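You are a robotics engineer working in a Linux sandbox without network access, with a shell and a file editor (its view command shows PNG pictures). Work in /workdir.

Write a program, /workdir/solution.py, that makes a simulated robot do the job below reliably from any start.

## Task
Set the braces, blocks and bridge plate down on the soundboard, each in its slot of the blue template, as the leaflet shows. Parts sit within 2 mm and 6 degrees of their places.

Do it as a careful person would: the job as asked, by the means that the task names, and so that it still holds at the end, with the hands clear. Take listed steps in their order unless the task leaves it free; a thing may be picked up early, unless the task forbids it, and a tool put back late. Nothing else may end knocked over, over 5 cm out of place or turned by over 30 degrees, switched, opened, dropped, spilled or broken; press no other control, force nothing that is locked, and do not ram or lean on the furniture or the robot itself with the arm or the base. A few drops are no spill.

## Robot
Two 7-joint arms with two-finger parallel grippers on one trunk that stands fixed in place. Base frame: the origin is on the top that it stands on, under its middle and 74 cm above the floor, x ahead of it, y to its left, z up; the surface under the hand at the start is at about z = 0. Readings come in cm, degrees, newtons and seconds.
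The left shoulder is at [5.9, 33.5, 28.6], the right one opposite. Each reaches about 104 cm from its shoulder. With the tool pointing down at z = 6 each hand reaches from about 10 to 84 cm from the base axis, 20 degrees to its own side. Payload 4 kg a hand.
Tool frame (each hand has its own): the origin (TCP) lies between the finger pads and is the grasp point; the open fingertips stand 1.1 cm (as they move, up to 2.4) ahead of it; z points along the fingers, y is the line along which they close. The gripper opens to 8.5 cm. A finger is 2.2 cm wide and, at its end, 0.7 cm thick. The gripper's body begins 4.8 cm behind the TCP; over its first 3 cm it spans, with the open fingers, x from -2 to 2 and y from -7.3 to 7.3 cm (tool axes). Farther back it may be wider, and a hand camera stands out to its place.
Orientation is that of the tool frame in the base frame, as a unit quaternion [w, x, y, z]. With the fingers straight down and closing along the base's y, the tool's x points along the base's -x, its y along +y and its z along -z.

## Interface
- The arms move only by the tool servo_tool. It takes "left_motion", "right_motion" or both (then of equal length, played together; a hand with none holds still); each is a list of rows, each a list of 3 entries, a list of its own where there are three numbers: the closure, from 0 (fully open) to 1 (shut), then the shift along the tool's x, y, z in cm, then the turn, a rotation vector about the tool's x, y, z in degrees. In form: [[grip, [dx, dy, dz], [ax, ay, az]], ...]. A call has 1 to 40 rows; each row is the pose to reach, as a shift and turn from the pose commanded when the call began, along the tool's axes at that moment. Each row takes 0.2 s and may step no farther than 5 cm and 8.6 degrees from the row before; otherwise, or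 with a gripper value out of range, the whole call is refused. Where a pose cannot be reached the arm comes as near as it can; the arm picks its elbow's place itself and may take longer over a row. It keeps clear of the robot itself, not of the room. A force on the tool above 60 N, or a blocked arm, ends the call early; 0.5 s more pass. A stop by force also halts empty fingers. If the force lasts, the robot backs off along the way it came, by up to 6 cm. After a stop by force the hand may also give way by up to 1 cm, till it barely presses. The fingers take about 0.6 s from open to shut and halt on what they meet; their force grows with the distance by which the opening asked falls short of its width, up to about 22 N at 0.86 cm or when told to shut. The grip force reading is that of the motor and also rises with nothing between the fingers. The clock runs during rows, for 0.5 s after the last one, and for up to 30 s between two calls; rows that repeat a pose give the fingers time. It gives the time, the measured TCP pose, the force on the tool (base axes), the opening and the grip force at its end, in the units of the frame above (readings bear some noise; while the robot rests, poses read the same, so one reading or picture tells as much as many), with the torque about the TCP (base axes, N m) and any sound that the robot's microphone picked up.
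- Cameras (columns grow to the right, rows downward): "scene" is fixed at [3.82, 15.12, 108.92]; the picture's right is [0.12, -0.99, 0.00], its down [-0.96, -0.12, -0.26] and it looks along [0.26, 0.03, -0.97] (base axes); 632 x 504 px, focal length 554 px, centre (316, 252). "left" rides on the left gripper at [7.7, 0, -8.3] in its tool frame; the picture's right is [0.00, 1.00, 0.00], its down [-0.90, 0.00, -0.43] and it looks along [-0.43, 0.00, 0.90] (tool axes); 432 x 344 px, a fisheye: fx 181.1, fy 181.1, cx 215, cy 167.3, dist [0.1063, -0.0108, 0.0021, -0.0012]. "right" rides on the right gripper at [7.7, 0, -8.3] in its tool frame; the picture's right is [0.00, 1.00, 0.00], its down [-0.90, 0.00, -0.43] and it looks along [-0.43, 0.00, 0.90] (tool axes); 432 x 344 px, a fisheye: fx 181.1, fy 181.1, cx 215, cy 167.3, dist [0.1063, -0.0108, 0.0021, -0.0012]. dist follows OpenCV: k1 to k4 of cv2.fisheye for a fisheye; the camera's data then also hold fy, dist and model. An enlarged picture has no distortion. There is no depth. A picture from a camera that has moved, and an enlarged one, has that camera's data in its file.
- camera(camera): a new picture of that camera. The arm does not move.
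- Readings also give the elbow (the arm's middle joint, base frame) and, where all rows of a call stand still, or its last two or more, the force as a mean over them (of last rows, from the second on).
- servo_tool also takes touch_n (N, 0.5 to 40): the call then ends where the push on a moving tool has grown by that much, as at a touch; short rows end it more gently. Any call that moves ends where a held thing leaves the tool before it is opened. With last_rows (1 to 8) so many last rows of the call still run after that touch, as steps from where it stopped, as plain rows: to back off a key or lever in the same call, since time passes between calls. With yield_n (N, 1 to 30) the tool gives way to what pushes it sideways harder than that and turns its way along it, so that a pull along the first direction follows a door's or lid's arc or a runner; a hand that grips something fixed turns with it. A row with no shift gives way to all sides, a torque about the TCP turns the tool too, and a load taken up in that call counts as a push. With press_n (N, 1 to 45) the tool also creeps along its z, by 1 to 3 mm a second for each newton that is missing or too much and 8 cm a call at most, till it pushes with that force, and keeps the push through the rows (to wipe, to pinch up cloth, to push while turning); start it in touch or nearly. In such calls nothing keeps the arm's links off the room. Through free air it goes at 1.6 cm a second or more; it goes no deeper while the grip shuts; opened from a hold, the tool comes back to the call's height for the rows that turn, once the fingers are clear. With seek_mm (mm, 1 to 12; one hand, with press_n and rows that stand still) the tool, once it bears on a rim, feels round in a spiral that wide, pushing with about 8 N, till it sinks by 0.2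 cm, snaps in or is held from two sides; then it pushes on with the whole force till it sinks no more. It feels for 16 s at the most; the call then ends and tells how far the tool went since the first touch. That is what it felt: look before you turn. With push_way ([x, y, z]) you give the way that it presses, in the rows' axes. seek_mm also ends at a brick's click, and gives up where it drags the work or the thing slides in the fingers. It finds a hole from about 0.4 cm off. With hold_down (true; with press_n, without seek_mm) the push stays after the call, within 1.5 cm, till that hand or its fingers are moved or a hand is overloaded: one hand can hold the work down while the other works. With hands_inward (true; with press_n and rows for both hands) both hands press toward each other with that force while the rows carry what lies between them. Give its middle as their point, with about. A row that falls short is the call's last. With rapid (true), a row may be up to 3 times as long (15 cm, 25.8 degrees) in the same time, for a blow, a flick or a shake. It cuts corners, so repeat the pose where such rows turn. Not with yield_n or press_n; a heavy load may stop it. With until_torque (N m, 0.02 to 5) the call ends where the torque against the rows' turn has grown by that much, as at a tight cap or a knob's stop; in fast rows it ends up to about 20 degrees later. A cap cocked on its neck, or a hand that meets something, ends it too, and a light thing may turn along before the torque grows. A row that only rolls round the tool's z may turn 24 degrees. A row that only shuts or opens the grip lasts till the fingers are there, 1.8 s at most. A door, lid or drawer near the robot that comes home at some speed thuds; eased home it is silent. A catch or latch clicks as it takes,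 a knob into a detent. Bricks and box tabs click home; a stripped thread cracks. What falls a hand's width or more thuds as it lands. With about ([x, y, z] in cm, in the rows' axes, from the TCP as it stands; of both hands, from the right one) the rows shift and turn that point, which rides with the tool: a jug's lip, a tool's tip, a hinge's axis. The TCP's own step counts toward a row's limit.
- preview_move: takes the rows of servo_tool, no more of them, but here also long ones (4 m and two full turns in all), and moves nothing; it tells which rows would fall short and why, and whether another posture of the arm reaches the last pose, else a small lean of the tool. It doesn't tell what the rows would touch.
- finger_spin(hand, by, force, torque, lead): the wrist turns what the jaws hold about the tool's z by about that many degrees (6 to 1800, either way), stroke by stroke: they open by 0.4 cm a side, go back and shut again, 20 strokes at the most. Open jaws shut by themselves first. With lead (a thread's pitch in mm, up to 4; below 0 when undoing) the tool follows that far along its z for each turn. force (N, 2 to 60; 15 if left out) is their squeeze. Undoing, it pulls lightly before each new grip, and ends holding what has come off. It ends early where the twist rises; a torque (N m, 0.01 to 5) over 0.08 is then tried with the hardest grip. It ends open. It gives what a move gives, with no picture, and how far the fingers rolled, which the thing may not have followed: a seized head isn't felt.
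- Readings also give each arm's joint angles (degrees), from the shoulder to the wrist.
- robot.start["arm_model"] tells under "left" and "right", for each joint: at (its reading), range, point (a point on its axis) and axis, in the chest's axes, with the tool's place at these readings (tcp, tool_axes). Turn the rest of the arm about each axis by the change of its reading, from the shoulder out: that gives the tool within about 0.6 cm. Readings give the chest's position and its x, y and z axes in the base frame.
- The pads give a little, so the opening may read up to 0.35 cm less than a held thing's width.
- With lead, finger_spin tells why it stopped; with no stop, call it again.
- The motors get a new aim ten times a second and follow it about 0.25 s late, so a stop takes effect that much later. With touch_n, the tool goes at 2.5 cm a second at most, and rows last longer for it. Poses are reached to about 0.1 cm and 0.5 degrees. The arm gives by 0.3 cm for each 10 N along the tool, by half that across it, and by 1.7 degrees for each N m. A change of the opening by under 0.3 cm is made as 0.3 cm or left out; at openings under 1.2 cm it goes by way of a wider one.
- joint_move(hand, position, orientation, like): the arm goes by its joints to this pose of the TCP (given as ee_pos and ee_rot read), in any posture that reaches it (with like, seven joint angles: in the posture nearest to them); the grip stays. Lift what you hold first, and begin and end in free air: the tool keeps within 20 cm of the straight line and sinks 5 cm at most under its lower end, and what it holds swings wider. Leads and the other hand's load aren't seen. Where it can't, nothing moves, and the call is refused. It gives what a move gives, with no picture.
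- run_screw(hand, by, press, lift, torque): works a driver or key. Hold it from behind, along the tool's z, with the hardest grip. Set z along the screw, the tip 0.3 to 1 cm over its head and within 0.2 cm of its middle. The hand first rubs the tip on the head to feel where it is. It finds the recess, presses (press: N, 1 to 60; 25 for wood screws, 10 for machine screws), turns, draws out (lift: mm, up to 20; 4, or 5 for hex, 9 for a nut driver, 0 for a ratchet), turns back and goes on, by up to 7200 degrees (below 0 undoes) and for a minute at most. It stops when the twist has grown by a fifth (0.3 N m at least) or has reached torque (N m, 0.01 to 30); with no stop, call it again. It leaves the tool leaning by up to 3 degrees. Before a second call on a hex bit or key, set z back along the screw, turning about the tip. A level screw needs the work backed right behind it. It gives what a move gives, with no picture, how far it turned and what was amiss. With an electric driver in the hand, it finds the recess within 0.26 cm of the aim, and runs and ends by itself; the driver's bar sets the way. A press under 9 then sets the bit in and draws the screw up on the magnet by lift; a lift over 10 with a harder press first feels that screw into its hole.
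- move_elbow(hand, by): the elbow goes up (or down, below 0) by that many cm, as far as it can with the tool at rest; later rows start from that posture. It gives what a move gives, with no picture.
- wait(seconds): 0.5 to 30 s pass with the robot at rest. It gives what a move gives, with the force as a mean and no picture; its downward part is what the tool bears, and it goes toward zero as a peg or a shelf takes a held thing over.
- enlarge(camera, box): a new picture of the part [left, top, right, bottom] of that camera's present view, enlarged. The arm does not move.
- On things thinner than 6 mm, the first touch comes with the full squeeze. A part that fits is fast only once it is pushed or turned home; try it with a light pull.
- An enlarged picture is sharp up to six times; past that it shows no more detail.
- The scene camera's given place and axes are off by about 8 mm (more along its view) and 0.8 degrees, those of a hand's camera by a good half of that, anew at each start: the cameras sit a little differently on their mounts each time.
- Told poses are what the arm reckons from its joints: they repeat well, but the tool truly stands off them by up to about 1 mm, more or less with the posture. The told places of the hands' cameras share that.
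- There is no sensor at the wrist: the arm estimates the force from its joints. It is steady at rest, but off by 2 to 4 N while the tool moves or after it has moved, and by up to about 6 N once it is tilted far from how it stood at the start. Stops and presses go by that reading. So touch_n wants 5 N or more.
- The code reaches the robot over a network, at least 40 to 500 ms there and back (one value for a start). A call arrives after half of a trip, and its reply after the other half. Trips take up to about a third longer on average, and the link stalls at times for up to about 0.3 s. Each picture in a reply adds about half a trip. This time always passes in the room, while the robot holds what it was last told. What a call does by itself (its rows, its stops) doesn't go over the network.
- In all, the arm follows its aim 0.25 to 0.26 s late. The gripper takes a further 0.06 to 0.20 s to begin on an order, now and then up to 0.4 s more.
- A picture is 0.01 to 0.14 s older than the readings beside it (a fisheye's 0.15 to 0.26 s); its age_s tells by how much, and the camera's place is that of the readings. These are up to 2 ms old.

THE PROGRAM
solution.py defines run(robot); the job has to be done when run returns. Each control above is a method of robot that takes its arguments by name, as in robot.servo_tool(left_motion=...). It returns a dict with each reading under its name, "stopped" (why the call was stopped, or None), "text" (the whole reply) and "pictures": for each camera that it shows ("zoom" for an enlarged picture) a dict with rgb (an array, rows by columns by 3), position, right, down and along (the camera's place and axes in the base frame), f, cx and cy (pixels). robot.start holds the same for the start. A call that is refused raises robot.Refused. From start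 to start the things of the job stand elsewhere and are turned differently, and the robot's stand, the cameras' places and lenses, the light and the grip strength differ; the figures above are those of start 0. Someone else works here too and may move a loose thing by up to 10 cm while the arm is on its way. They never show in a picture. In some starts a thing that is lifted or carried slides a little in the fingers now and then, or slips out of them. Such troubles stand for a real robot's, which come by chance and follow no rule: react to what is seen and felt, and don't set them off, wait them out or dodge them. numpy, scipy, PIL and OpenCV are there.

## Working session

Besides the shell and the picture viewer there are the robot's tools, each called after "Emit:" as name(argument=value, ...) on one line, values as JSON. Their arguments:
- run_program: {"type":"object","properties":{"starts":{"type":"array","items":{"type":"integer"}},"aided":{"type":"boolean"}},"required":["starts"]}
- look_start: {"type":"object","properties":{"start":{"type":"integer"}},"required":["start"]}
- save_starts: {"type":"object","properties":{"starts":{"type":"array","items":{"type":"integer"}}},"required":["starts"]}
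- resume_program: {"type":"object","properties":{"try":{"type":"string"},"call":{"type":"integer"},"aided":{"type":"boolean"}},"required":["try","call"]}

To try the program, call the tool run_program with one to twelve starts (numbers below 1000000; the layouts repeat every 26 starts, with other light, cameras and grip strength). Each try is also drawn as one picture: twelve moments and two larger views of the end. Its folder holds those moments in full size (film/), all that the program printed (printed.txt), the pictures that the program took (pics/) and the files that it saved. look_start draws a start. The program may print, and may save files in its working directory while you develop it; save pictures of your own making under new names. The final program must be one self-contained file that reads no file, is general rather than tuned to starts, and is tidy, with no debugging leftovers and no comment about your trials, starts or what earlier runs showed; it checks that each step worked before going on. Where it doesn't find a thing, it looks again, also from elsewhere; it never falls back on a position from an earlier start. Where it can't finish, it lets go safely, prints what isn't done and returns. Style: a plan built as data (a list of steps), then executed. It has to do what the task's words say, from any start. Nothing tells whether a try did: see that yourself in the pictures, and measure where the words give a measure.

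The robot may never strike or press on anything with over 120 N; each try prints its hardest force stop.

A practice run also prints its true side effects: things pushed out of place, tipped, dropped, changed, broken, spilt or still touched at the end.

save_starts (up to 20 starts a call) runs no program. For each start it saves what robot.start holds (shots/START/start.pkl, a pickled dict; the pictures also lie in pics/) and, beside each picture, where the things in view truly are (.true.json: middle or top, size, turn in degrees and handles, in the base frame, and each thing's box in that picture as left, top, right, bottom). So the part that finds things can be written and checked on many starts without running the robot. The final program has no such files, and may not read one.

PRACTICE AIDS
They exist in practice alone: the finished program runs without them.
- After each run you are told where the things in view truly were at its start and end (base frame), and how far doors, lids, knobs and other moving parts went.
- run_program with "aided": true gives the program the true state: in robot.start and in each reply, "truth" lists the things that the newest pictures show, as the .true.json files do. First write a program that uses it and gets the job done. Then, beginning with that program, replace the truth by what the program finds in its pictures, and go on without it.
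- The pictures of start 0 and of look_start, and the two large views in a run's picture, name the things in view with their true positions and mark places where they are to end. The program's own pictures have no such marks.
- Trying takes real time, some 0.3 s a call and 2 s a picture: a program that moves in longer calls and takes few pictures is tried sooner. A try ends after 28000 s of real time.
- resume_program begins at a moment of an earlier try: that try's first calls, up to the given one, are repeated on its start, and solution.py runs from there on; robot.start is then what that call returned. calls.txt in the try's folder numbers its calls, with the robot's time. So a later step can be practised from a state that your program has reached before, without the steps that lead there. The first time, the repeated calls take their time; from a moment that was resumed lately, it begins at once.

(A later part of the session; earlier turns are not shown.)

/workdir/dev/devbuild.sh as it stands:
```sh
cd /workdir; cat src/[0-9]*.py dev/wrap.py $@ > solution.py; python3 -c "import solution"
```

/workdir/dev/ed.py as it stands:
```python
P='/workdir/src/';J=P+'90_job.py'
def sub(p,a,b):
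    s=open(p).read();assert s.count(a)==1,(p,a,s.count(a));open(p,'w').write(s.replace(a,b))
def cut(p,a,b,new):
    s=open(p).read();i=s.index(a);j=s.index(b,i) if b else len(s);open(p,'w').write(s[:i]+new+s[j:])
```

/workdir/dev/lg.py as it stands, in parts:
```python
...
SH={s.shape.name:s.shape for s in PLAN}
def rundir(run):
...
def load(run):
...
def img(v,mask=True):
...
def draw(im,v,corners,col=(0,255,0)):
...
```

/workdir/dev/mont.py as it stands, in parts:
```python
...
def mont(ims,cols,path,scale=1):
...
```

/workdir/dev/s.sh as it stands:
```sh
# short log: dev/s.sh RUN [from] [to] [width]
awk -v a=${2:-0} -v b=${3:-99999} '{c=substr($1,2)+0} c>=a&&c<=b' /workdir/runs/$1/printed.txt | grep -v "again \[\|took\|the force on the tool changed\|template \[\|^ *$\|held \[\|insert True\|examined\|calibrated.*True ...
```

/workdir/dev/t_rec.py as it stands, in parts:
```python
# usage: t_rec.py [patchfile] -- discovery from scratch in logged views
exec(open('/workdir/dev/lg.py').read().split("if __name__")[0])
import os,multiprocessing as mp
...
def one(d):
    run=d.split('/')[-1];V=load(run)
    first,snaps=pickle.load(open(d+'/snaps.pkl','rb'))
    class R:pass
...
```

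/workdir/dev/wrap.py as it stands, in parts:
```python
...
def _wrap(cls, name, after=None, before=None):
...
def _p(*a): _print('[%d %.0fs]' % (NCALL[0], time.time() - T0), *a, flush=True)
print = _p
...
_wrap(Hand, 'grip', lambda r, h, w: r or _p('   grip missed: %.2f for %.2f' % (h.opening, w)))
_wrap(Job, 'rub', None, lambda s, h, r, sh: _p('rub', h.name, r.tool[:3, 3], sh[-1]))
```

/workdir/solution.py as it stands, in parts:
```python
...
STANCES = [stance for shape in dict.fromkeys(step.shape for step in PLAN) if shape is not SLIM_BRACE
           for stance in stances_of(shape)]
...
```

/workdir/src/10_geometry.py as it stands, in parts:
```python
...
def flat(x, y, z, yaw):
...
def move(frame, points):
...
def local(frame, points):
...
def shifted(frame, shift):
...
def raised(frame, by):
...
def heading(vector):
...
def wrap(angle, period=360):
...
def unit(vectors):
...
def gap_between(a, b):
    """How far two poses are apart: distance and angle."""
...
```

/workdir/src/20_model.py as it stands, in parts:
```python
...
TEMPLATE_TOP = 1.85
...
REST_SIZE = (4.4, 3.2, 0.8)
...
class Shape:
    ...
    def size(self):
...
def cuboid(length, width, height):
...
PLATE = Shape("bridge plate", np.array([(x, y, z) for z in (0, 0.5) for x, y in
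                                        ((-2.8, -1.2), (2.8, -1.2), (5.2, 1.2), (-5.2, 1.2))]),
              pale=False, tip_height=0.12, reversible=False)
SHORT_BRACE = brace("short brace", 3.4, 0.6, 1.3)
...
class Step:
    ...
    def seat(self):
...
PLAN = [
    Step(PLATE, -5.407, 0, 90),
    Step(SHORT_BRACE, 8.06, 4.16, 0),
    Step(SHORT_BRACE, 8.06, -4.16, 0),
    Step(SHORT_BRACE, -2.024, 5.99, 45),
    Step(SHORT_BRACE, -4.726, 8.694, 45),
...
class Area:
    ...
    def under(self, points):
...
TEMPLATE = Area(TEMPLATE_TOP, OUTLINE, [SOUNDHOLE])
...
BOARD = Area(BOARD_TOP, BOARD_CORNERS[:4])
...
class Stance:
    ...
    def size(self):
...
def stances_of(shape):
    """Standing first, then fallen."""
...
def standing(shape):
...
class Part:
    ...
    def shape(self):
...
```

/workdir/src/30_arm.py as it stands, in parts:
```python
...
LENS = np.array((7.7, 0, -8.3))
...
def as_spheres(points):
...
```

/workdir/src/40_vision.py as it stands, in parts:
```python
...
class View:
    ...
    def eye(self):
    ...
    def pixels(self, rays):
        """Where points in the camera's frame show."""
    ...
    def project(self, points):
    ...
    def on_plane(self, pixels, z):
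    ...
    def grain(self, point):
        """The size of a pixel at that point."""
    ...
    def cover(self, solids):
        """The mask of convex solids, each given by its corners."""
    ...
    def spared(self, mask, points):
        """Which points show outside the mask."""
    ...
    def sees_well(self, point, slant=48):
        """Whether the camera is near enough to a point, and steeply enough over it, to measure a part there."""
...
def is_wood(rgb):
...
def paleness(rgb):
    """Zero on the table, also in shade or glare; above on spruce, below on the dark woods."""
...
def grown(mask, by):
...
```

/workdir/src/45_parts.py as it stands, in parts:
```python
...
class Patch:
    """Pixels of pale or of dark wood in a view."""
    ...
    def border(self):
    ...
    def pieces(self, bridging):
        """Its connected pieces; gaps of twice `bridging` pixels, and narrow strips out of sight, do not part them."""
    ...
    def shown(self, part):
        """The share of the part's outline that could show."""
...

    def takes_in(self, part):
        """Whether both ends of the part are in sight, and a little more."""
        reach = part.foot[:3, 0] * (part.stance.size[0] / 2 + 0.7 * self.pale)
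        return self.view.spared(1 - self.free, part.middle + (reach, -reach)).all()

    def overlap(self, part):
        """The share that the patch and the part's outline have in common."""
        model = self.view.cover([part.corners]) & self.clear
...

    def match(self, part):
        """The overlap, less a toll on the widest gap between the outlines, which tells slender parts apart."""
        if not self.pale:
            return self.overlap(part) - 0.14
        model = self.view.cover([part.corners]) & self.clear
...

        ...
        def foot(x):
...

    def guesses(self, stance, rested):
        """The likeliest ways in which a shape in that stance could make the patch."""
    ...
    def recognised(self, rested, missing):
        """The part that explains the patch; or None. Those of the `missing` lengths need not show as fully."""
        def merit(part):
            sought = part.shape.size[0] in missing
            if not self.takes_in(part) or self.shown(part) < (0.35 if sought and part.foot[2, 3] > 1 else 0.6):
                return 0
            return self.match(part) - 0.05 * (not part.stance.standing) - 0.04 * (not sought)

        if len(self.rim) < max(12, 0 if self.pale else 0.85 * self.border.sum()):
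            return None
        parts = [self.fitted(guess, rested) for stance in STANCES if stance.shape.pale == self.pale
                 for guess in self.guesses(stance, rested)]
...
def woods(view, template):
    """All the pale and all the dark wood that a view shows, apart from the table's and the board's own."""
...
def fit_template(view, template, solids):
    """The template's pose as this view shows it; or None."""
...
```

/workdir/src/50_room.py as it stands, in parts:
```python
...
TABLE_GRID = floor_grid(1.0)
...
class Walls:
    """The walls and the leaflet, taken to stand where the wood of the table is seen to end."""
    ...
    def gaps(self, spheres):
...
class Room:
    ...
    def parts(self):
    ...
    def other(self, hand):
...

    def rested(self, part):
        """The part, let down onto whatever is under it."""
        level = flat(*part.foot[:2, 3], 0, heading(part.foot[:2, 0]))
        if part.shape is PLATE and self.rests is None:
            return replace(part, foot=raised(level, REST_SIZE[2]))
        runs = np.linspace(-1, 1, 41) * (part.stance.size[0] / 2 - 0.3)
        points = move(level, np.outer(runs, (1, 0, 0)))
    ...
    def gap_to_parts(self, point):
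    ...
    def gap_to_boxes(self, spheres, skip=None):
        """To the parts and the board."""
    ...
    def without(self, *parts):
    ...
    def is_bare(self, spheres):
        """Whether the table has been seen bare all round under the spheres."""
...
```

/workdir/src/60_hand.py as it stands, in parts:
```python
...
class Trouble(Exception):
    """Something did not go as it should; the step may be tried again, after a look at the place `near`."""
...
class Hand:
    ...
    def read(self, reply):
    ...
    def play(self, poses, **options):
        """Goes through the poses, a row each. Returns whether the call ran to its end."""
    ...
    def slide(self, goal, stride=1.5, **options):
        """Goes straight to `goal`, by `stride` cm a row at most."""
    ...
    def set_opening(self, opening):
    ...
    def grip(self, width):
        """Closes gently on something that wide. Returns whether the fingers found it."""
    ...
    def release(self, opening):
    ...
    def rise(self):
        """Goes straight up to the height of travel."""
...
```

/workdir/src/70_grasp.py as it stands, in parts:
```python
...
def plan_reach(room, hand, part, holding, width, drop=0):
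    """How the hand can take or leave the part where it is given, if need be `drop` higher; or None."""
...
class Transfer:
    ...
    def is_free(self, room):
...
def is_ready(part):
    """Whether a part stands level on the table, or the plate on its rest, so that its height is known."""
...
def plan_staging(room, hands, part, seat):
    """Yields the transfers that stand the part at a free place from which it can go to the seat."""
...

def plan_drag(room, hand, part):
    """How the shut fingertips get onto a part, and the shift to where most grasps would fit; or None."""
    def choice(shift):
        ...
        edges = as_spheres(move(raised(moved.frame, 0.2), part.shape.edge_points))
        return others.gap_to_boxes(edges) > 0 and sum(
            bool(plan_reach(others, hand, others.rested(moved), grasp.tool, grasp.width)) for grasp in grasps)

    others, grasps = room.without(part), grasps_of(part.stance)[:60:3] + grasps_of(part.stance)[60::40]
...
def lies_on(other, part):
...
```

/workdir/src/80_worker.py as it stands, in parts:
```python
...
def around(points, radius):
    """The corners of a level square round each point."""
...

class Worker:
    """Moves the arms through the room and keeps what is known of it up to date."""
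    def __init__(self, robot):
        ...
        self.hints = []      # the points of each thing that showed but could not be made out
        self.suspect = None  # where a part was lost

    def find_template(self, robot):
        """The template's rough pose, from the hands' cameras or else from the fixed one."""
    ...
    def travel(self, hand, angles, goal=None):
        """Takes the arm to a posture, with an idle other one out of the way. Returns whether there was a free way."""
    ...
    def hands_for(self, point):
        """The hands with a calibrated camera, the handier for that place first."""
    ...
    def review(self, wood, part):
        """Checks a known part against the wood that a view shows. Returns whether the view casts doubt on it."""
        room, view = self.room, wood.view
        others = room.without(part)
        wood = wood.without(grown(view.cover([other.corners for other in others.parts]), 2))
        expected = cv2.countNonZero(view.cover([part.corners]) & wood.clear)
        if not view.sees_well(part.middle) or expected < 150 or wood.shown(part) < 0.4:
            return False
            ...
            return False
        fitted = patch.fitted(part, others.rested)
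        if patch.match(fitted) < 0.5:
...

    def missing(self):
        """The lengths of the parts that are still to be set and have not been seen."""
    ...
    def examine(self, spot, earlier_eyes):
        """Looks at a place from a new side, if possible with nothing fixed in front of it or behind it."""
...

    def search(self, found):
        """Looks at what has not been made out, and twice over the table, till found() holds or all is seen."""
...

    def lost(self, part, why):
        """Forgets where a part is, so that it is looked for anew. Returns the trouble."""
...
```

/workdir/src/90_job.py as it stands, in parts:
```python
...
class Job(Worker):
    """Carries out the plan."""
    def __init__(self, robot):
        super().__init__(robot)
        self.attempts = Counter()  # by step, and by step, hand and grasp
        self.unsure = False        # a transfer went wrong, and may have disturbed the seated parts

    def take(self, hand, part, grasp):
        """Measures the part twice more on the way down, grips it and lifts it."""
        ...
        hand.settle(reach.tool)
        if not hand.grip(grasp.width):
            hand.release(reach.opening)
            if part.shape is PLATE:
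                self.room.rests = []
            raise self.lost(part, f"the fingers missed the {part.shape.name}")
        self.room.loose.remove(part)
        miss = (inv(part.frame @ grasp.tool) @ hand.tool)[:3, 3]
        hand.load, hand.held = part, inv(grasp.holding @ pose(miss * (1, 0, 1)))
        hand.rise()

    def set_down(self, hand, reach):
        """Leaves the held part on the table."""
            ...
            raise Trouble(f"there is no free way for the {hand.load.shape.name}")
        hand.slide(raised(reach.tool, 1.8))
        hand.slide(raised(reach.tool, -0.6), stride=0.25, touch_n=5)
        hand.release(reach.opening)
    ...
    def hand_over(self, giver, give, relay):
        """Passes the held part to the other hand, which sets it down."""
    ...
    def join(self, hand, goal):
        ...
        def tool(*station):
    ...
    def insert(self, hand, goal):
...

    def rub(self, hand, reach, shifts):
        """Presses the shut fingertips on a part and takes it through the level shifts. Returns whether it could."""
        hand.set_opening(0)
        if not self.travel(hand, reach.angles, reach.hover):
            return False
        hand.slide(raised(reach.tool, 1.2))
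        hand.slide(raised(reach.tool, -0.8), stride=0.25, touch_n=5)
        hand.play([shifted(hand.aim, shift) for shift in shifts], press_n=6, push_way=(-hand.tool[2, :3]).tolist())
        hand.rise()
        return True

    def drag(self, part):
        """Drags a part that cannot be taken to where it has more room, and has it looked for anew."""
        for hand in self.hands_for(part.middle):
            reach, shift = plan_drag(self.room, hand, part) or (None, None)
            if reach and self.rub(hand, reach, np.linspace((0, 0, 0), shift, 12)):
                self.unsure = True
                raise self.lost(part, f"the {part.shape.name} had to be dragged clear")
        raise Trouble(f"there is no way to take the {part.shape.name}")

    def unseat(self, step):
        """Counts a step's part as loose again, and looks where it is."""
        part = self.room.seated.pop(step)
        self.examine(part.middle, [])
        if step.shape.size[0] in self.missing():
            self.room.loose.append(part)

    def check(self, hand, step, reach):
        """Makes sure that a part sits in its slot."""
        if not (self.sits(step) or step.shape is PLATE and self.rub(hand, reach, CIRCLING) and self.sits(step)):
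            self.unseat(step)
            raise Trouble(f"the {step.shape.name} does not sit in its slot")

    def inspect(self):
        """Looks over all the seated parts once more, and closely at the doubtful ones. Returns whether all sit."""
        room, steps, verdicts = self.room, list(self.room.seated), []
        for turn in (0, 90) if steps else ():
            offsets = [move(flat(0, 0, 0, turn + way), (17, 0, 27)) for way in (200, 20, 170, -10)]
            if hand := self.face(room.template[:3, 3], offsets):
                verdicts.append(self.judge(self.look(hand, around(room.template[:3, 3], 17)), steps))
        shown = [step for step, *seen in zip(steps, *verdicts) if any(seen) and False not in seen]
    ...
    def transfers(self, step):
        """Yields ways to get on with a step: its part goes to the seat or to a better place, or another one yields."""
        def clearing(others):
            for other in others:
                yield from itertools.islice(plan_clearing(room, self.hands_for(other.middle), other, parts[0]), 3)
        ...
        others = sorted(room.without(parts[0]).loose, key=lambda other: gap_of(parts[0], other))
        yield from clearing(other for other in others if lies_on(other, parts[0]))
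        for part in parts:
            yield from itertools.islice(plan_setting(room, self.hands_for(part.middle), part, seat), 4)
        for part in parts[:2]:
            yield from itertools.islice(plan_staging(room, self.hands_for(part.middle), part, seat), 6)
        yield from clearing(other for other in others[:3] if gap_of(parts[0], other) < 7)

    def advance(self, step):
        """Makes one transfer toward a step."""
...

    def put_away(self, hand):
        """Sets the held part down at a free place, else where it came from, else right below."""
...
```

View /tmp/a.png

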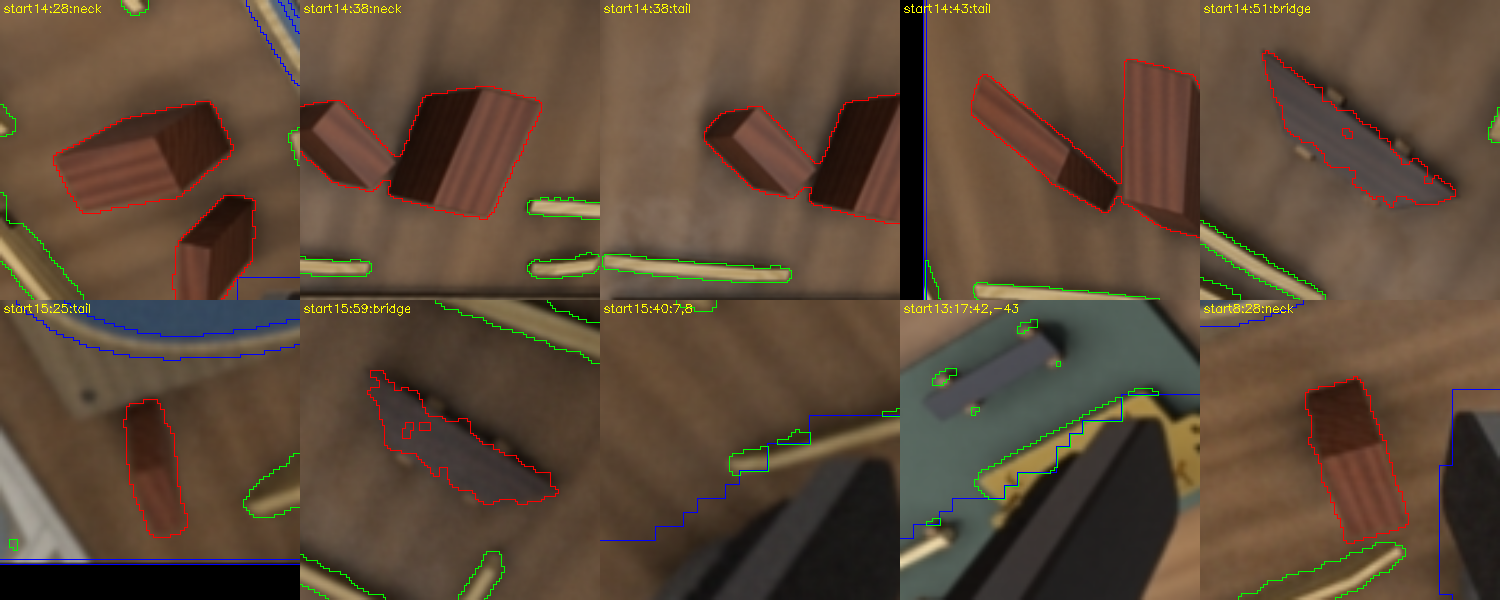

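```bash
cd /workdir; cat > /tmp/e2.py <<'E'
import glob
exec(open('/workdir/dev/ed.py').read())
F=lambda n:glob.glob(f'/workdir/src/{n}_*')[0]
cut(F(45),'    def takes_in(self, part):','    def overlap(self, part):','''    def takes_in(self, part):
        """Whether most of the part is in sight, and a little beyond both of its ends."""
        runs = np.linspace(-1, 1, 21) * (part.stance.size[0] / 2 + 0.7 * self.pale)
        free = self.view.spared(1 - self.free, part.middle + np.outer(runs, part.foot[:3, 0]))
        return free[0] and free[-1] and free.mean() > 0.6

''')
sub(F(45),'''    def guesses(self, stance, rested):''','''    def refitted(self, part, rested):
        """The part in whichever stance and turn explains the patch clearly best."""
        guesses = [guess for stance in stances_of(part.shape) for guess in self.guesses(stance, rested)]
        fits = [self.fitted(guess, rested) for guess in [part] + guesses]
        return max(fits, key=lambda fit: self.match(fit) + 0.05 * (fit is fits[0]))

    def guesses(self, stance, rested):''')
sub(F(50),'''        if part.shape is PLATE and self.rests is None:
            return replace(part, foot=raised(level, REST_SIZE[2]))
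''','''        if part.shape is PLATE and self.rests is None and not self.on_board(part.middle):
            return replace(part, foot=raised(level, REST_SIZE[2]))
''')
sub(F(50),'''    def rested(self, part):''','''    def on_board(self, points):
        return BOARD.under(local(self.template, points))

    def rested(self, part):''')
cut(F(80),'        fitted = patch.fitted(part, others.rested)','    def missing(self):','''        if part.shape is PLATE and np.linalg.norm(view.eye[:3, 3] - part.middle) < 24:
            self.gauge(patch, part)
        fitted = (patch.fitted if is_ready(part) else patch.refitted)(part, room.without(part).rested)
        if patch.match(fitted) < 0.5:
            return True
        part.stance, part.foot = fitted.stance, fitted.foot
        return False

    def gauge(self, patch, plate):
        """Tells from how large the plate shows in a near view whether it has got onto its rest or off it."""
        def fit(rests):
            room = self.room.without(plate)
            room.rests = rests
            fitted = patch.fitted(plate, room.rested)
            return patch.overlap(fitted) + 0.012 * (rests is self.room.rests)

        if not self.room.on_board(plate.middle):
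            self.room.rests = max((self.room.rests, [], [rest_under(plate)]), key=fit)

    def discover(self, patch, doubted):
        """Adds the part that a patch shows, in place of the doubted ones that it overlaps."""
        room = self.room
        sought = [*self.missing(), *(part.shape.size[0] for part in doubted)]
        part = patch.recognised(room.without(*doubted).rested, sought)
        if part:
            room.loose = [old for old in room.loose if old not in doubted or not patch.overlap(old)] + [part]
            if part.shape is PLATE and room.rests is None:
                room.rests = [] if room.on_board(part.middle) else [rest_under(part)]
        return part

    def hint_at(self, patch):
        """Keeps the place of a patch that could not be made out, if its size is that of a part or a piece of one."""
        raised_spots, spots = (patch.view.on_plane(patch.pixels[::5], z) for z in (TEMPLATE_TOP + 0.5, 0.8))
        on_blue = TEMPLATE.under(local(self.room.template, raised_spots)).mean() > 0.5
        if (0.25 if on_blue else 0.8) < len(patch.pixels) * patch.view.grain(spots[0]) ** 2 < 80:
            self.hints.append(raised_spots if self.room.on_board(raised_spots).mean() > 0.5 else spots)

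    def note(self, view):
        """Brings the list of loose parts up to date with a view. Returns the parts that it casts doubt on."""
        room = self.room
        template = fit_template(view, room.template, [part.corners for part in room.parts])
        pale, dark = woods(view, room.template if template is None else template)
        doubted = [part for part in list(room.loose) if self.review(pale if part.shape.pale else dark, part)]
        for wood, bridging in itertools.product((dark, pale), (3, 1)):
            known = grown(view.cover([part.corners for part in room.parts if part not in doubted]), 2)
            rests = view.cover([move(foot, cuboid(*np.add(REST_SIZE, 0.8))) for foot in room.rests or []])
            for patch in wood.without(known).pieces(bridging):
                spot = view.on_plane(patch.pixels.mean(axis=0), 1)
                if (room.walls.gaps(as_spheres(spot))[0] > 0.6 and rests[patch.mask > 0].mean() < 0.85
                        and not (view.sees_well(spot) and self.discover(patch, doubted)) and bridging == 1):
                    self.hint_at(patch)
        colours = view.colours(view.project(TABLE_GRID))
        table = is_wood(colours) & (abs(paleness(colours)) < 0.02) | ~view.spared(known, TABLE_GRID)
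        room.bare |= table & view.spared(view.hidden, TABLE_GRID) & ~room.on_board(TABLE_GRID)
        return [part for part in doubted if part in room.loose]

''')
sub(F(80),'''        others = room.without(part)
        wood = wood.without(grown(view.cover([other.corners for other in others.parts]), 2))
''','''        wood = wood.without(grown(view.cover([other.corners for other in room.without(part).parts]), 2))
''')
sub(F(80),'''class Worker:''','''def rest_under(plate):
    return flat(*plate.foot[:2, 3], 0, heading(plate.foot[:2, 0]))


class Worker:''')
sub(F(80),'''        self.suspect = None  # where a part was lost
''','''        self.suspect = None  # where a part was lost
        self.unsure = False  # something went wrong that may have disturbed the seated parts
''')
cut(F(80),'    def search(self, found):','    def lost(self, part, why):','''    def rub(self, hand, reach, shifts):
        """Presses the shut fingertips on a part and takes it through the level shifts. Returns whether it could."""
        hand.set_opening(0)
        if not self.travel(hand, reach.angles, reach.hover):
            return False
        hand.slide(raised(reach.tool, 2), touch_n=7)
        hand.slide(raised(reach.tool, -0.8), stride=0.25, touch_n=5)
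        hand.play([shifted(hand.aim, shift) for shift in shifts], press_n=6, push_way=(-hand.tool[2, :3]).tolist())
        hand.rise()
        return True

    def drag(self, part, away=(0, 0, 0)):
        """Drags a part to where it has more room, if possible in the direction `away`. Returns whether it could."""
        for hand in self.hands_for(part.middle):
            reach, shift = plan_drag(self.room, hand, part, away) or (None, None)
            if reach and self.rub(hand, reach, np.linspace((0, 0, 0), shift, 12)):
                self.unsure = True
                return True
        return False

    def stir(self, spot):
        """Drags what cannot be made out there by one end, if it can only be a lost part. Returns whether it did."""
        room = self.room
        hints = [hint for hint in self.hints if np.linalg.norm(hint.mean(axis=0) - spot) < 3 and len(hint) > 3]
        if not hints or self.suspect is None:
            return False
        middle = hints[-1].mean(axis=0)
        way = max(hints[-1] - middle, key=np.linalg.norm)
        end = middle + unit(way) * max(0, np.linalg.norm(way) - 1.5)
        ours = (BOARD.distance(local(room.template, end)) < 1
                or np.linalg.norm((end - self.suspect)[:2]) < 12 and room.is_bare(as_spheres(end)))
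        return ours and self.drag(room.rested(Part(stances_of(SHORT_BRACE)[1], flat(*end, heading(way)))), unit(way))

    def search(self, found):
        """Looks at what has not been made out, and twice over the table, till found() holds or all is seen."""
        room, near, visits, eyes, stirs = self.room, self.suspect, [], [], 0
        grid = [move(room.template, (x, y, -TEMPLATE_TOP)) for x in range(-45, 28, 18) for y in range(-27, 28, 18)]
        grid = [spot for spot in grid if room.walls.gaps(as_spheres(spot))[0] > 0]
        self.hints += [] if near is None else [near * (1, 1, 0) + [(0, 0, 1)]]
        while not found():
            middle = np.mean([part.middle for part in room.loose] or [room.template[:3, 3]], axis=0)
            hinted = [hint.mean(axis=0) for hint in self.hints]
            spots = [(spot, 0) for spot in hinted if room.gap_to_parts(spot) > 0.5] + [(spot, 14) for spot in grid]
            repeats = [sum(np.linalg.norm(spot - visit) < 5 for visit in visits) for spot, _ in spots]
            costs = [toll + 15 * count + np.linalg.norm(spot - (middle if near is None else near)) if count < 3
                     else np.inf for (spot, toll), count in zip(spots, repeats)]
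            if min(costs) == np.inf:
                return False
            (spot, toll), count = spots[np.argmin(costs)], repeats[np.argmin(costs)]
            self.examine(spot, eyes if count else [])
            visits.append(spot)
            eyes += [move(hand.tool, LENS) for hand in self.hands]
            if count == 2 and not toll and stirs < 4 and not found() and self.stir(spot):
                stirs, visits, eyes = stirs + 1, [visit for visit in visits if np.linalg.norm(spot - visit) > 5], []
                self.hints = [hint for hint in self.hints if np.linalg.norm(hint.mean(axis=0) - spot) > 5] + [spot[None]]
        self.hints, self.suspect = [], None
        return True

    def confirm(self, view, part):
        """Measures a part anew, as far as the view shows it."""
        before = part.frame
        doubted = self.note(view)
        distance, angle = gap_between(before, part.frame)
        if part in doubted:
            raise self.lost(part, f"the {part.shape.name} does not look as it did")
        if part not in self.room.loose or distance > 1.5 or angle > 20:
            raise Trouble(f"the {part.shape.name} is not where it was", near=part.middle)

''')
sub(F(70),'def plan_drag(room, hand, part):','def plan_drag(room, hand, part, away):')
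sub(F(70),'''        return others.gap_to_boxes(edges) > 0 and sum(
            bool(plan_reach(others, hand, others.rested(moved), grasp.tool, grasp.width)) for grasp in grasps)
''','''        if others.gap_to_boxes(edges) < 0:
            return 0
        fitting = sum(bool(plan_reach(others, hand, others.rested(moved), grasp.tool, grasp.width)) for grasp in grasps)
        return fitting * (2 + shift @ away)
''')
cut(J,'    def rub(self, hand, reach, shifts):','    def unseat(self, step):','')
sub(J,'''        self.attempts = Counter()  # by step, and by step, hand and grasp
        self.unsure = False        # a transfer went wrong, and may have disturbed the seated parts
''','''        self.attempts = Counter()  # by step, and by step, hand and grasp
        self.fumbles = 0           # tries in a row to take a part
''')
sub(J,'''        if not hand.grip(grasp.width):
            hand.release(reach.opening)
            if part.shape is PLATE:
                self.room.rests = []
            raise self.lost(part, f"the fingers missed the {part.shape.name}")
''','''        fits = hand.grip(grasp.width)
        if not fits and (is_ready(part) or part.shape is PLATE or hand.opening < 0.4):
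            hand.release(reach.opening)
            raise self.lost(part, f"the fingers missed the {part.shape.name}")
''')
sub(J,'''        hand.rise()

    def set_down(self, hand, reach):''','''        self.fumbles, self.unsure = 0, True
        hand.rise()
        if not fits:
            raise Trouble(f"the {part.shape.name} is held askew")

    def set_down(self, hand, reach):''')
sub(J,"        hand.slide(raised(reach.tool, 1.8))\n","        hand.slide(raised(reach.tool, 1.8), touch_n=7)\n")
sub(J,'''        yield from clearing(other for other in others if lies_on(other, parts[0]))
        for part in parts:
''','''        yield from clearing(other for other in others if lies_on(other, parts[0]))
        for stray in [part for part in room.loose if room.on_board(part.middle)]:
            yield from staging(stray) if stray in parts else clearing([stray])
        for part in parts:
''')
sub(J,'''        for part in parts[:2]:
            yield from itertools.islice(plan_staging(room, self.hands_for(part.middle), part, seat), 6)
''','''        for part in parts[:2]:
            yield from staging(part)
''')
sub(J,'''        def clearing(others):
''','''        def staging(part):
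            return itertools.islice(plan_staging(room, self.hands_for(part.middle), part, seat), 6)

        def clearing(others):
''')
cut(J,'    def advance(self, step):','    def put_away(self, hand):','''    def dislodge(self, part):
        """Drags a part that cannot be taken, and has it looked for anew."""
        self.fumbles = 0
        if self.drag(part):
            raise self.lost(part, f"the {part.shape.name} had to be dragged clear")
        raise Trouble(f"there is no way to take the {part.shape.name}")

    def carry_out(self, step, transfer):
        """Takes the part that the hand hovers over, and gets it to where the transfer ends."""
        hand = transfer.hand
        self.attempts[step, hand, transfer.grasp] += 1
        self.fumbles += 1
        self.take(hand, transfer.pick.part, transfer.grasp)
        if transfer.to_slot:
            self.seat(hand, step, transfer.put)
            self.check(hand, step, transfer.put)
        elif transfer.relay:
            self.hand_over(hand, transfer.put, transfer.relay)
        else:
            self.set_down(hand, transfer.put)
        self.unsure = False

    def advance(self, step):
        """Makes one transfer toward a step."""
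        for transfer in self.transfers(step):
            hand, pick = transfer.hand, transfer.pick
            if self.fumbles > 3:
                return self.dislodge(pick.part)
            if self.attempts[step, hand, transfer.grasp] < 2 and transfer.is_free(self.room):
                hand.set_opening(pick.opening)
                if self.travel(hand, pick.angles, pick.hover):
                    return self.carry_out(step, transfer)
        return self.dislodge(self.candidates(step)[0])

''')
W='/workdir/dev/wrap.py'
sub(W,"_wrap(Job, 'rub'","_wrap(Worker, 'stir', lambda r, s, spot: _p('stir', spot, r))\n_wrap(Worker, 'gauge', lambda r, s, p, q: _p('   gauge', [x[:2, 3] for x in s.room.rests or []]))\n_wrap(Worker, 'rub'")
E
python3 /tmp/e2.py; sed -i 's/\\|   near\\|/\\|   near\\|   gauge\\|/' dev/s.sh; time timeout 400 env RUNS="016 017 025 026" python3 dev/t_rec.py; grep -n "itertools.islice(plan_staging" src/*
```

```text
{'ok': 1280, 'miss': 52, 'wrong': 10}
src/90_job.py:258:            return itertools.islice(plan_staging(room, self.hands_for(part.middle), part, seat), 6)
real	1m26.266s
user	2m46.165s
sys	0m1.551s
```

```bash
cd /workdir; cat > dev/t_stray.py <<'E'
# usage: t_stray.py RUN [from to] -- discovery of parts on the board from scratch in logged views
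exec(open('/workdir/dev/lg.py').read().split("if __name__")[0])
import os,time
run=sys.argv[1];lo,hi=(int(sys.argv[2]),int(sys.argv[3])) if len(sys.argv)>3 else (32,9999)
d=rundir(run);V=load(run);first,snaps=pickle.load(open(d+'/snaps.pkl','rb'))
class R:pass
r=R();r.start=first;job=Job(r);room=job.room;room.template=list(snaps.values())[0]['template'];room.walls=Walls([h.overview for h in job.hands],room.template)
res={};ims=[]
for c,v in V.items():
    if not lo<=c<=hi or v.e['load'] or not v.e['truth']: continue
    room.seated={PLAN[k]:Part(standing(PLAN[k].shape),room.template@PLAN[k].seat) for k in v.e['seated']}
    T=[t for t in v.e['truth'] if t['name'] in SH and room.on_board(np.array(t['centre'])) and not any(np.linalg.norm(p.middle[:2]-t['centre'][:2])<0.4 and t['tilt']<10 for p in room.seated.values())]
    T=[t for t in T if v.sees_well(np.array(t['centre'])) and v.spared(grown(v.hidden,5),around(t['centre'],1.5)).all()]
    if not T: continue
    room.loose=[Part(stances_of(SH[n])[k],foot,kn) for n,f,k,foot,kn in v.e['loose'] if not room.on_board(foot[:3,3])];room.rests=v.e['rests'];job.hints=[]
    t0=time.time();job.note(v);dt=time.time()-t0
    S=[p for p in room.loose if room.on_board(p.middle)]
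    for t in T:
        ce=np.array(t['centre']);p=min(S,key=lambda p:np.linalg.norm(p.middle[:2]-ce[:2]),default=None)
        if p and np.linalg.norm(p.middle[:2]-ce[:2])<2:
            S.remove(p);ang=abs(wrap(heading(p.foot[:2,0])-t['yaw']-90*(not p.shape.pale),180))
            k='N' if p.shape.name!=t['name'].replace('slim','wide') else 'S' if p.stance.standing!=(t['tilt']<45) else 'a' if ang>12 and p.shape.pale or np.linalg.norm(p.middle[:2]-ce[:2])>0.5 else '+'
        else: k='h' if any(np.linalg.norm(h.mean(0)[:2]-ce[:2])<2.5 for h in job.hints) else '-'
        res.setdefault((t['name'],round(ce[0]),round(ce[1]),t['tilt']),[]).append((c,k))
    for p in S: res.setdefault('phantom',[]).append((c,p.shape.name[0]))
for k,l in res.items(): print(k,''.join(x for c,x in l[:70]),[f'{c}{x}' for c,x in l if x!='+'][:12] if os.environ.get('V') else '')
E
(V=1 timeout 500 python3 dev/t_stray.py 031_start17 90 810 &  V=1 timeout 500 python3 dev/t_stray.py 031_start18 180 700; wait) | cut -c1-230;  V=1 RUNS="017_start15 026_start13" timeout 300 python3 dev/t_rec.py
```

```text
('short brace', 31, -10, 90) S+++h ['183S', '319h']
('short brace', 34, -9, 90) hhhhhhShhhhSSShShhS ['338h', '341h', '362h', '364h', '367h', '372h', '375S', '390h', '393h', '437h', '441h', '494S']
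('bridge plate', 37, 10, 0) h+hhhhhhhahhh++hh+h+hhha+a++ ['97h', '102h', '104h', '107h', '109h', '112h', '114h', '117h', '119a', '125h', '127h', '130h']
('short brace', 42, -5, 0) ++++++++++++hh++a+h+++++++++ha++++++++hhh++a++h++++++++h+++ ['427h', '461h', '506a', '514h', '560h', '565a', '628h', '631h', '633h', '641a', '729h', '791h']
('short brace', 41, 10, 90) aS+++++S++ahh+++++h++h++++++++hSS+++++++++++++ ['420a', '424S', '494S', '506a', '510h', '520h', '565h', '572h', '641h', '683S', '687S']
('short brace', 42, 2, 90) hhhhhhhhhhha++hh+++h++hShh+hhhh ['490h', '494h', '497h', '499h', '501h', '503h', '506h', '510h', '514h', '517h', '520h', '522a']
('short brace', 41, 0, 90) S+++++hh++h+++h+++h++h+h++hhhh+++++++++SS++h+++ ['490S', '506h', '510h', '520h', '541h', '553h', '560h', '565h', '582h', '584h', '586h', '590h']
phantom sss ['517s', '569s', '643s']
('short brace', 42, 3, 90) +++++++++++h++S++ ['641h', '683S']
('short brace', 43, 4, 90) +++++SSh++++++++h+++ ['751S', '753S', '758h', '793h']
017_start15 {'ok': 78, 'miss': 5, 'wrong': 1} 0.15 [(40, 'short brace', '', [7.0, 8.0], 'long tone bar', np.float64(4.8))] 
026_start13 {'ok': 83, 'wrong': 1} 0.10 [(17, 'short tone bar', '', [42.0, -43.0], 'short brace', np.float64(55.6))] 
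{'ok': 161, 'miss': 5, 'wrong': 2}
```

```bash
cd /workdir; timeout 200 python3 /tmp/m4.py 031_start17:{97,102,104,107,109}:bridge 031_start18:{338,341,364,375,390}:33.5,-9.3; cat > /tmp/t1.py <<'E'
import sys; sys.path.insert(0,'/workdir/dev')
from lg import *
for run,c,mid in (('017_start15',40,(7,8,0)),('026_start13',17,(42,-43,0)),('031_start17',97,(37,10,2)),('031_start17',102,(37,10,2)),('031_start17',104,(37,10,2)),('031_start18',364,(33.5,-9.3,2)),('031_start18',375,(33.5,-9.3,2)),('031_start18',390,(33.5,-9.3,2))):
    d=rundir(run);V=load(run);v=V[c];first,snaps=pickle.load(open(d+'/snaps.pkl','rb'));last={e.e['hand']:e.camera.offset for e in V.values()};v.camera.offset=last[v.e['hand']]
    class R:pass
    r=R();r.start=first;job=Job(r);room=job.room;room.template=list(snaps.values())[0]['template'];room.rests=[]
    T=fit_template(v,room.template,[]);W=woods(v,room.template if T is None else T)[run[-2:]=='17']
    P=min(W.pieces(3),key=lambda p:np.linalg.norm(p.pixels.mean(0)-v.project(np.array(mid))))
    parts=[P.fitted(g,room.rested) for s in STANCES if s.shape.pale==P.pale for g in P.guesses(s,room.rested)]
    print(run,c,len(P.pixels),'rim %.2f'%(len(P.rim)/P.border.sum()),[(p.shape.name[:7],int(p.stance.standing),'%.0f m%.2f o%.2f s%.2f'%(heading(p.foot[:2,0]),P.match(p),P.overlap(p),P.shown(p)),int(P.takes_in(p))) for p in sorted(parts,key=P.match)[::-1][:4]])
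E
timeout 200 python3 /tmp/t1.py
```

```text
017_start15 40 289 rim 0.59 [('long to', 1, '-12 m0.88 o0.88 s0.55', 0), ('long to', 1, '168 m0.88 o0.88 s0.55', 0), ('long to', 0, '-12 m0.83 o0.83 s0.50', 0), ('long to', 0, '168 m0.14 o0.60 s0.60', 0)]
026_start13 17 734 rim 0.36 []
031_start17 97 1670 rim 1.00 [('bridge ', 1, '2 m0.64 o0.78 s1.06', 1), ('bridge ', 1, '-176 m0.49 o0.63 s1.06', 1), ('neck bl', 1, '-16 m0.40 o0.54 s1.04', 1), ('tail bl', 1, '-178 m0.37 o0.51 s1.08', 1)]
031_start17 102 1583 rim 1.00 [('bridge ', 1, '2 m0.65 o0.79 s1.06', 1), ('bridge ', 1, '-175 m0.50 o0.64 s1.08', 1)]
031_start17 104 2508 rim 1.00 [('bridge ', 1, '4 m0.65 o0.79 s1.04', 1), ('bridge ', 1, '177 m0.51 o0.65 s1.04', 1)]
031_start18 364 89 rim 0.25 [('short b', 0, '-69 m0.86 o0.86 s0.24', 1), ('short b', 0, '-68 m0.84 o0.84 s0.24', 1), ('short b', 0, '112 m0.71 o0.74 s0.20', 1), ('short b', 1, '-82 m0.43 o0.55 s0.34', 1)]
031_start18 375 72 rim 0.34 [('short b', 0, '-71 m0.90 o0.90 s0.34', 1), ('short b', 1, '115 m0.89 o0.89 s0.35', 1), ('short b', 1, '-65 m0.89 o0.89 s0.35', 1), ('short b', 0, '-66 m0.87 o0.87 s0.32', 1)]
031_start18 390 53 rim 0.20 [('short b', 0, '-74 m0.69 o0.69 s0.22', 1), ('short b', 1, '-95 m0.29 o0.48 s0.28', 1), ('short b', 1, '85 m0.29 o0.48 s0.28', 1), ('short b', 0, '-57 m0.18 o0.63 s0.16', 1)]
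```

View /tmp/a.png

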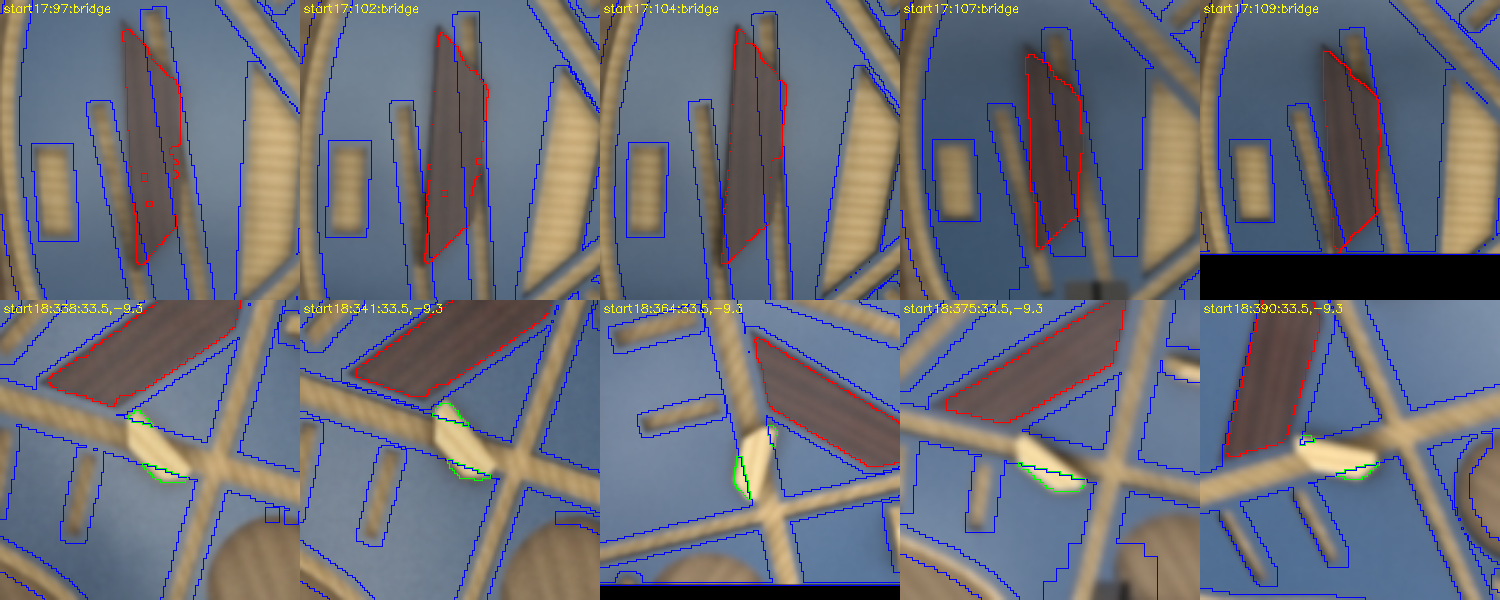

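```bash
cd /workdir; cat > /tmp/e3.py <<'E'
import glob
exec(open('/workdir/dev/ed.py').read())
F=lambda n:glob.glob(f'/workdir/src/{n}_*')[0]
sub(F(45),"return self.overlap(part) - 0.14","return self.overlap(part) - (0.07 if part.shape is PLATE else 0.14)")
sub(F(45),'''            if not self.takes_in(part) or self.shown(part) < (0.35 if sought and part.foot[2, 3] > 1 else 0.6):
                return 0
            return self.match(part) - 0.05 * (not part.stance.standing) - 0.04 * (not sought)
''','''            shown, needed = self.shown(part), 0.2 if sought and part.foot[2, 3] > 1 else 0.75
            if shown < needed or not self.takes_in(part):
                return 0
            return self.match(part) - 0.05 * (not part.stance.standing and shown > 0.75) - 0.04 * (not sought)
''')
sub(F(80),"wood.shown(part) < 0.4","wood.shown(part) < 0.3")
E
python3 /tmp/e3.py; (V=1 timeout 500 python3 dev/t_stray.py 031_start17 90 810 &  V=1 timeout 500 python3 dev/t_stray.py 031_start18 180 700; wait) | cut -c1-200;  timeout 400 env RUNS="016 017 025 026" python3 dev/t_rec.py
```

```text
('short brace', 31, -10, 90) S+++h ['183S', '319h']
('short brace', 34, -9, 90) hhh+hhShhhhSSS+ShhS ['338h', '341h', '362h', '367h', '372h', '375S', '390h', '393h', '437h', '441h', '494S', '496S']
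('bridge plate', 37, 10, 0) ++a+hha+aahh+++h++++a+ha+a++ ['102a', '107h', '109h', '112a', '117a', '119a', '125h', '127h', '142h', '175a', '198h', '202a']
('short brace', 42, -5, 0) ++++++++++++hh++a+h+++++++++ha++++++++hhh++a++h++++++++h+++ ['427h', '461h', '506a', '514h', '560h', '565a', '628h', '631h', '633h', '641a', '729h', '791h']
('short brace', 41, 10, 90) aS+++++S++ah+++++++++h+++++++++Sa+++++++++++++ ['420a', '424S', '494S', '506a', '510h', '572h', '683S', '687a']
('short brace', 42, 2, 90) hhhhhhhhhhha++hh+++h++hSh++hhhh ['490h', '494h', '497h', '499h', '501h', '503h', '506h', '510h', '514h', '517h', '520h', '522a']
('short brace', 41, 0, 90) ++++++hh++h+++h+++h++h+h++hhhh+++++++++SS++h+++ ['506h', '510h', '520h', '541h', '553h', '560h', '565h', '582h', '584h', '586h', '590h', '631S']
phantom sss ['517s', '569s', '643s']
('short brace', 42, 3, 90) +++++++++++h+++++ ['641h']
('short brace', 43, 4, 90) +++++SSh++++++++h+++ ['751S', '753S', '758h', '793h']
{'ok': 1284, 'miss': 48, 'wrong': 10}
```

```bash
cd /workdir; cat > /tmp/t1.py <<'E'
import sys; sys.path.insert(0,'/workdir/dev')
from lg import *
import lg
old=Patch.recognised
def rec(P,*a):
    p=old(P,*a)
    if p and np.linalg.norm(p.middle-mid)<3:
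        print(p.shape.name,p.middle,heading(p.foot[:2,0]),len(P.pixels),P.match(p),P.shown(p),P.takes_in(p))
        im=img(v);im[P.mask>0]=(0,0,255);draw(im,v,p.corners);x,y=v.project(p.middle).astype(int);ims.append(cv2.resize(cv2.copyMakeBorder(im,60,60,60,60,0)[y:y+120,x:x+120],(360,360),interpolation=0))
    return p
Patch.recognised=rec;ims=[]
for run,c,mid in (('017_start15',40,(7,8,0)),('026_start13',17,(42,-43,0))):
    d=rundir(run);V=load(run);v=V[c];first,snaps=pickle.load(open(d+'/snaps.pkl','rb'));last={e.e['hand']:e.camera.offset for e in V.values()};v.camera.offset=last[v.e['hand']]
    class R:pass
    r=R();r.start=first;job=Job(r);room=job.room;room.template=list(snaps.values())[0]['template'];room.walls=Walls([h.overview for h in job.hands],room.template)
    v.hidden[[0,-1]]=v.hidden[:,[0,-1]]=1
    job.note(v)
mont(ims,3,'/tmp/a.png',1)
E
timeout 200 python3 /tmp/t1.py
```

```text
short tone bar [ 41.83 -42.91   0.7 ] 90.41732824960557 336 0.7996245358808195 0.7929345296882992 True
```

View /tmp/a.png

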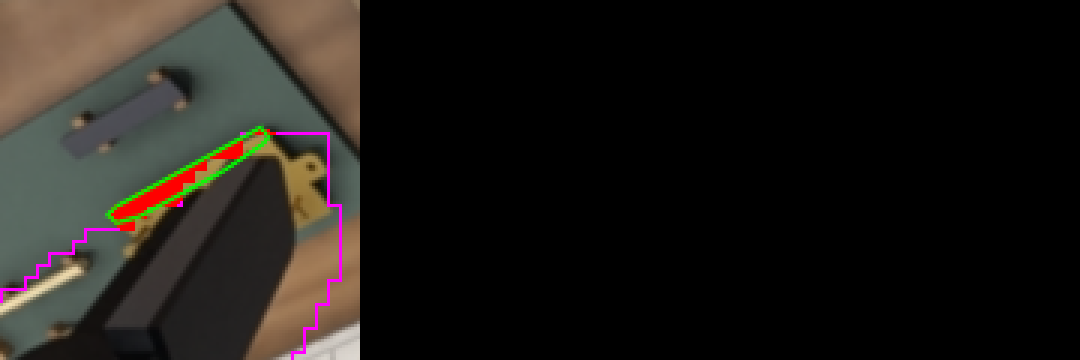

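```bash
cd /workdir; cat > /tmp/e3.py <<'E'
import glob
exec(open('/workdir/dev/ed.py').read())
F=lambda n:glob.glob(f'/workdir/src/{n}_*')[0]
sub(F(45),'''        if len(self.rim) < max(12, 0 if self.pale else 0.85 * self.border.sum()):
            return None
''','''        cut_off = grown(self.view.hidden, 1)[self.border > 0].mean()
        if len(self.rim) < 12 or cut_off > (0.25 if self.pale else 0.1):
            return None
''')
sub(F(45),"0.2 if sought and part.foot[2, 3] > 1 else 0.75","0.2 if sought and self.pale and part.foot[2, 3] > 1 else 0.75")
E
python3 /tmp/e3.py; timeout 400 env RUNS="016 017 025 026" python3 dev/t_rec.py;  sh dev/devbuild.sh /tmp/x7.py
```

```text
{'ok': 1273, 'miss': 48, 'wrong': 9}
```

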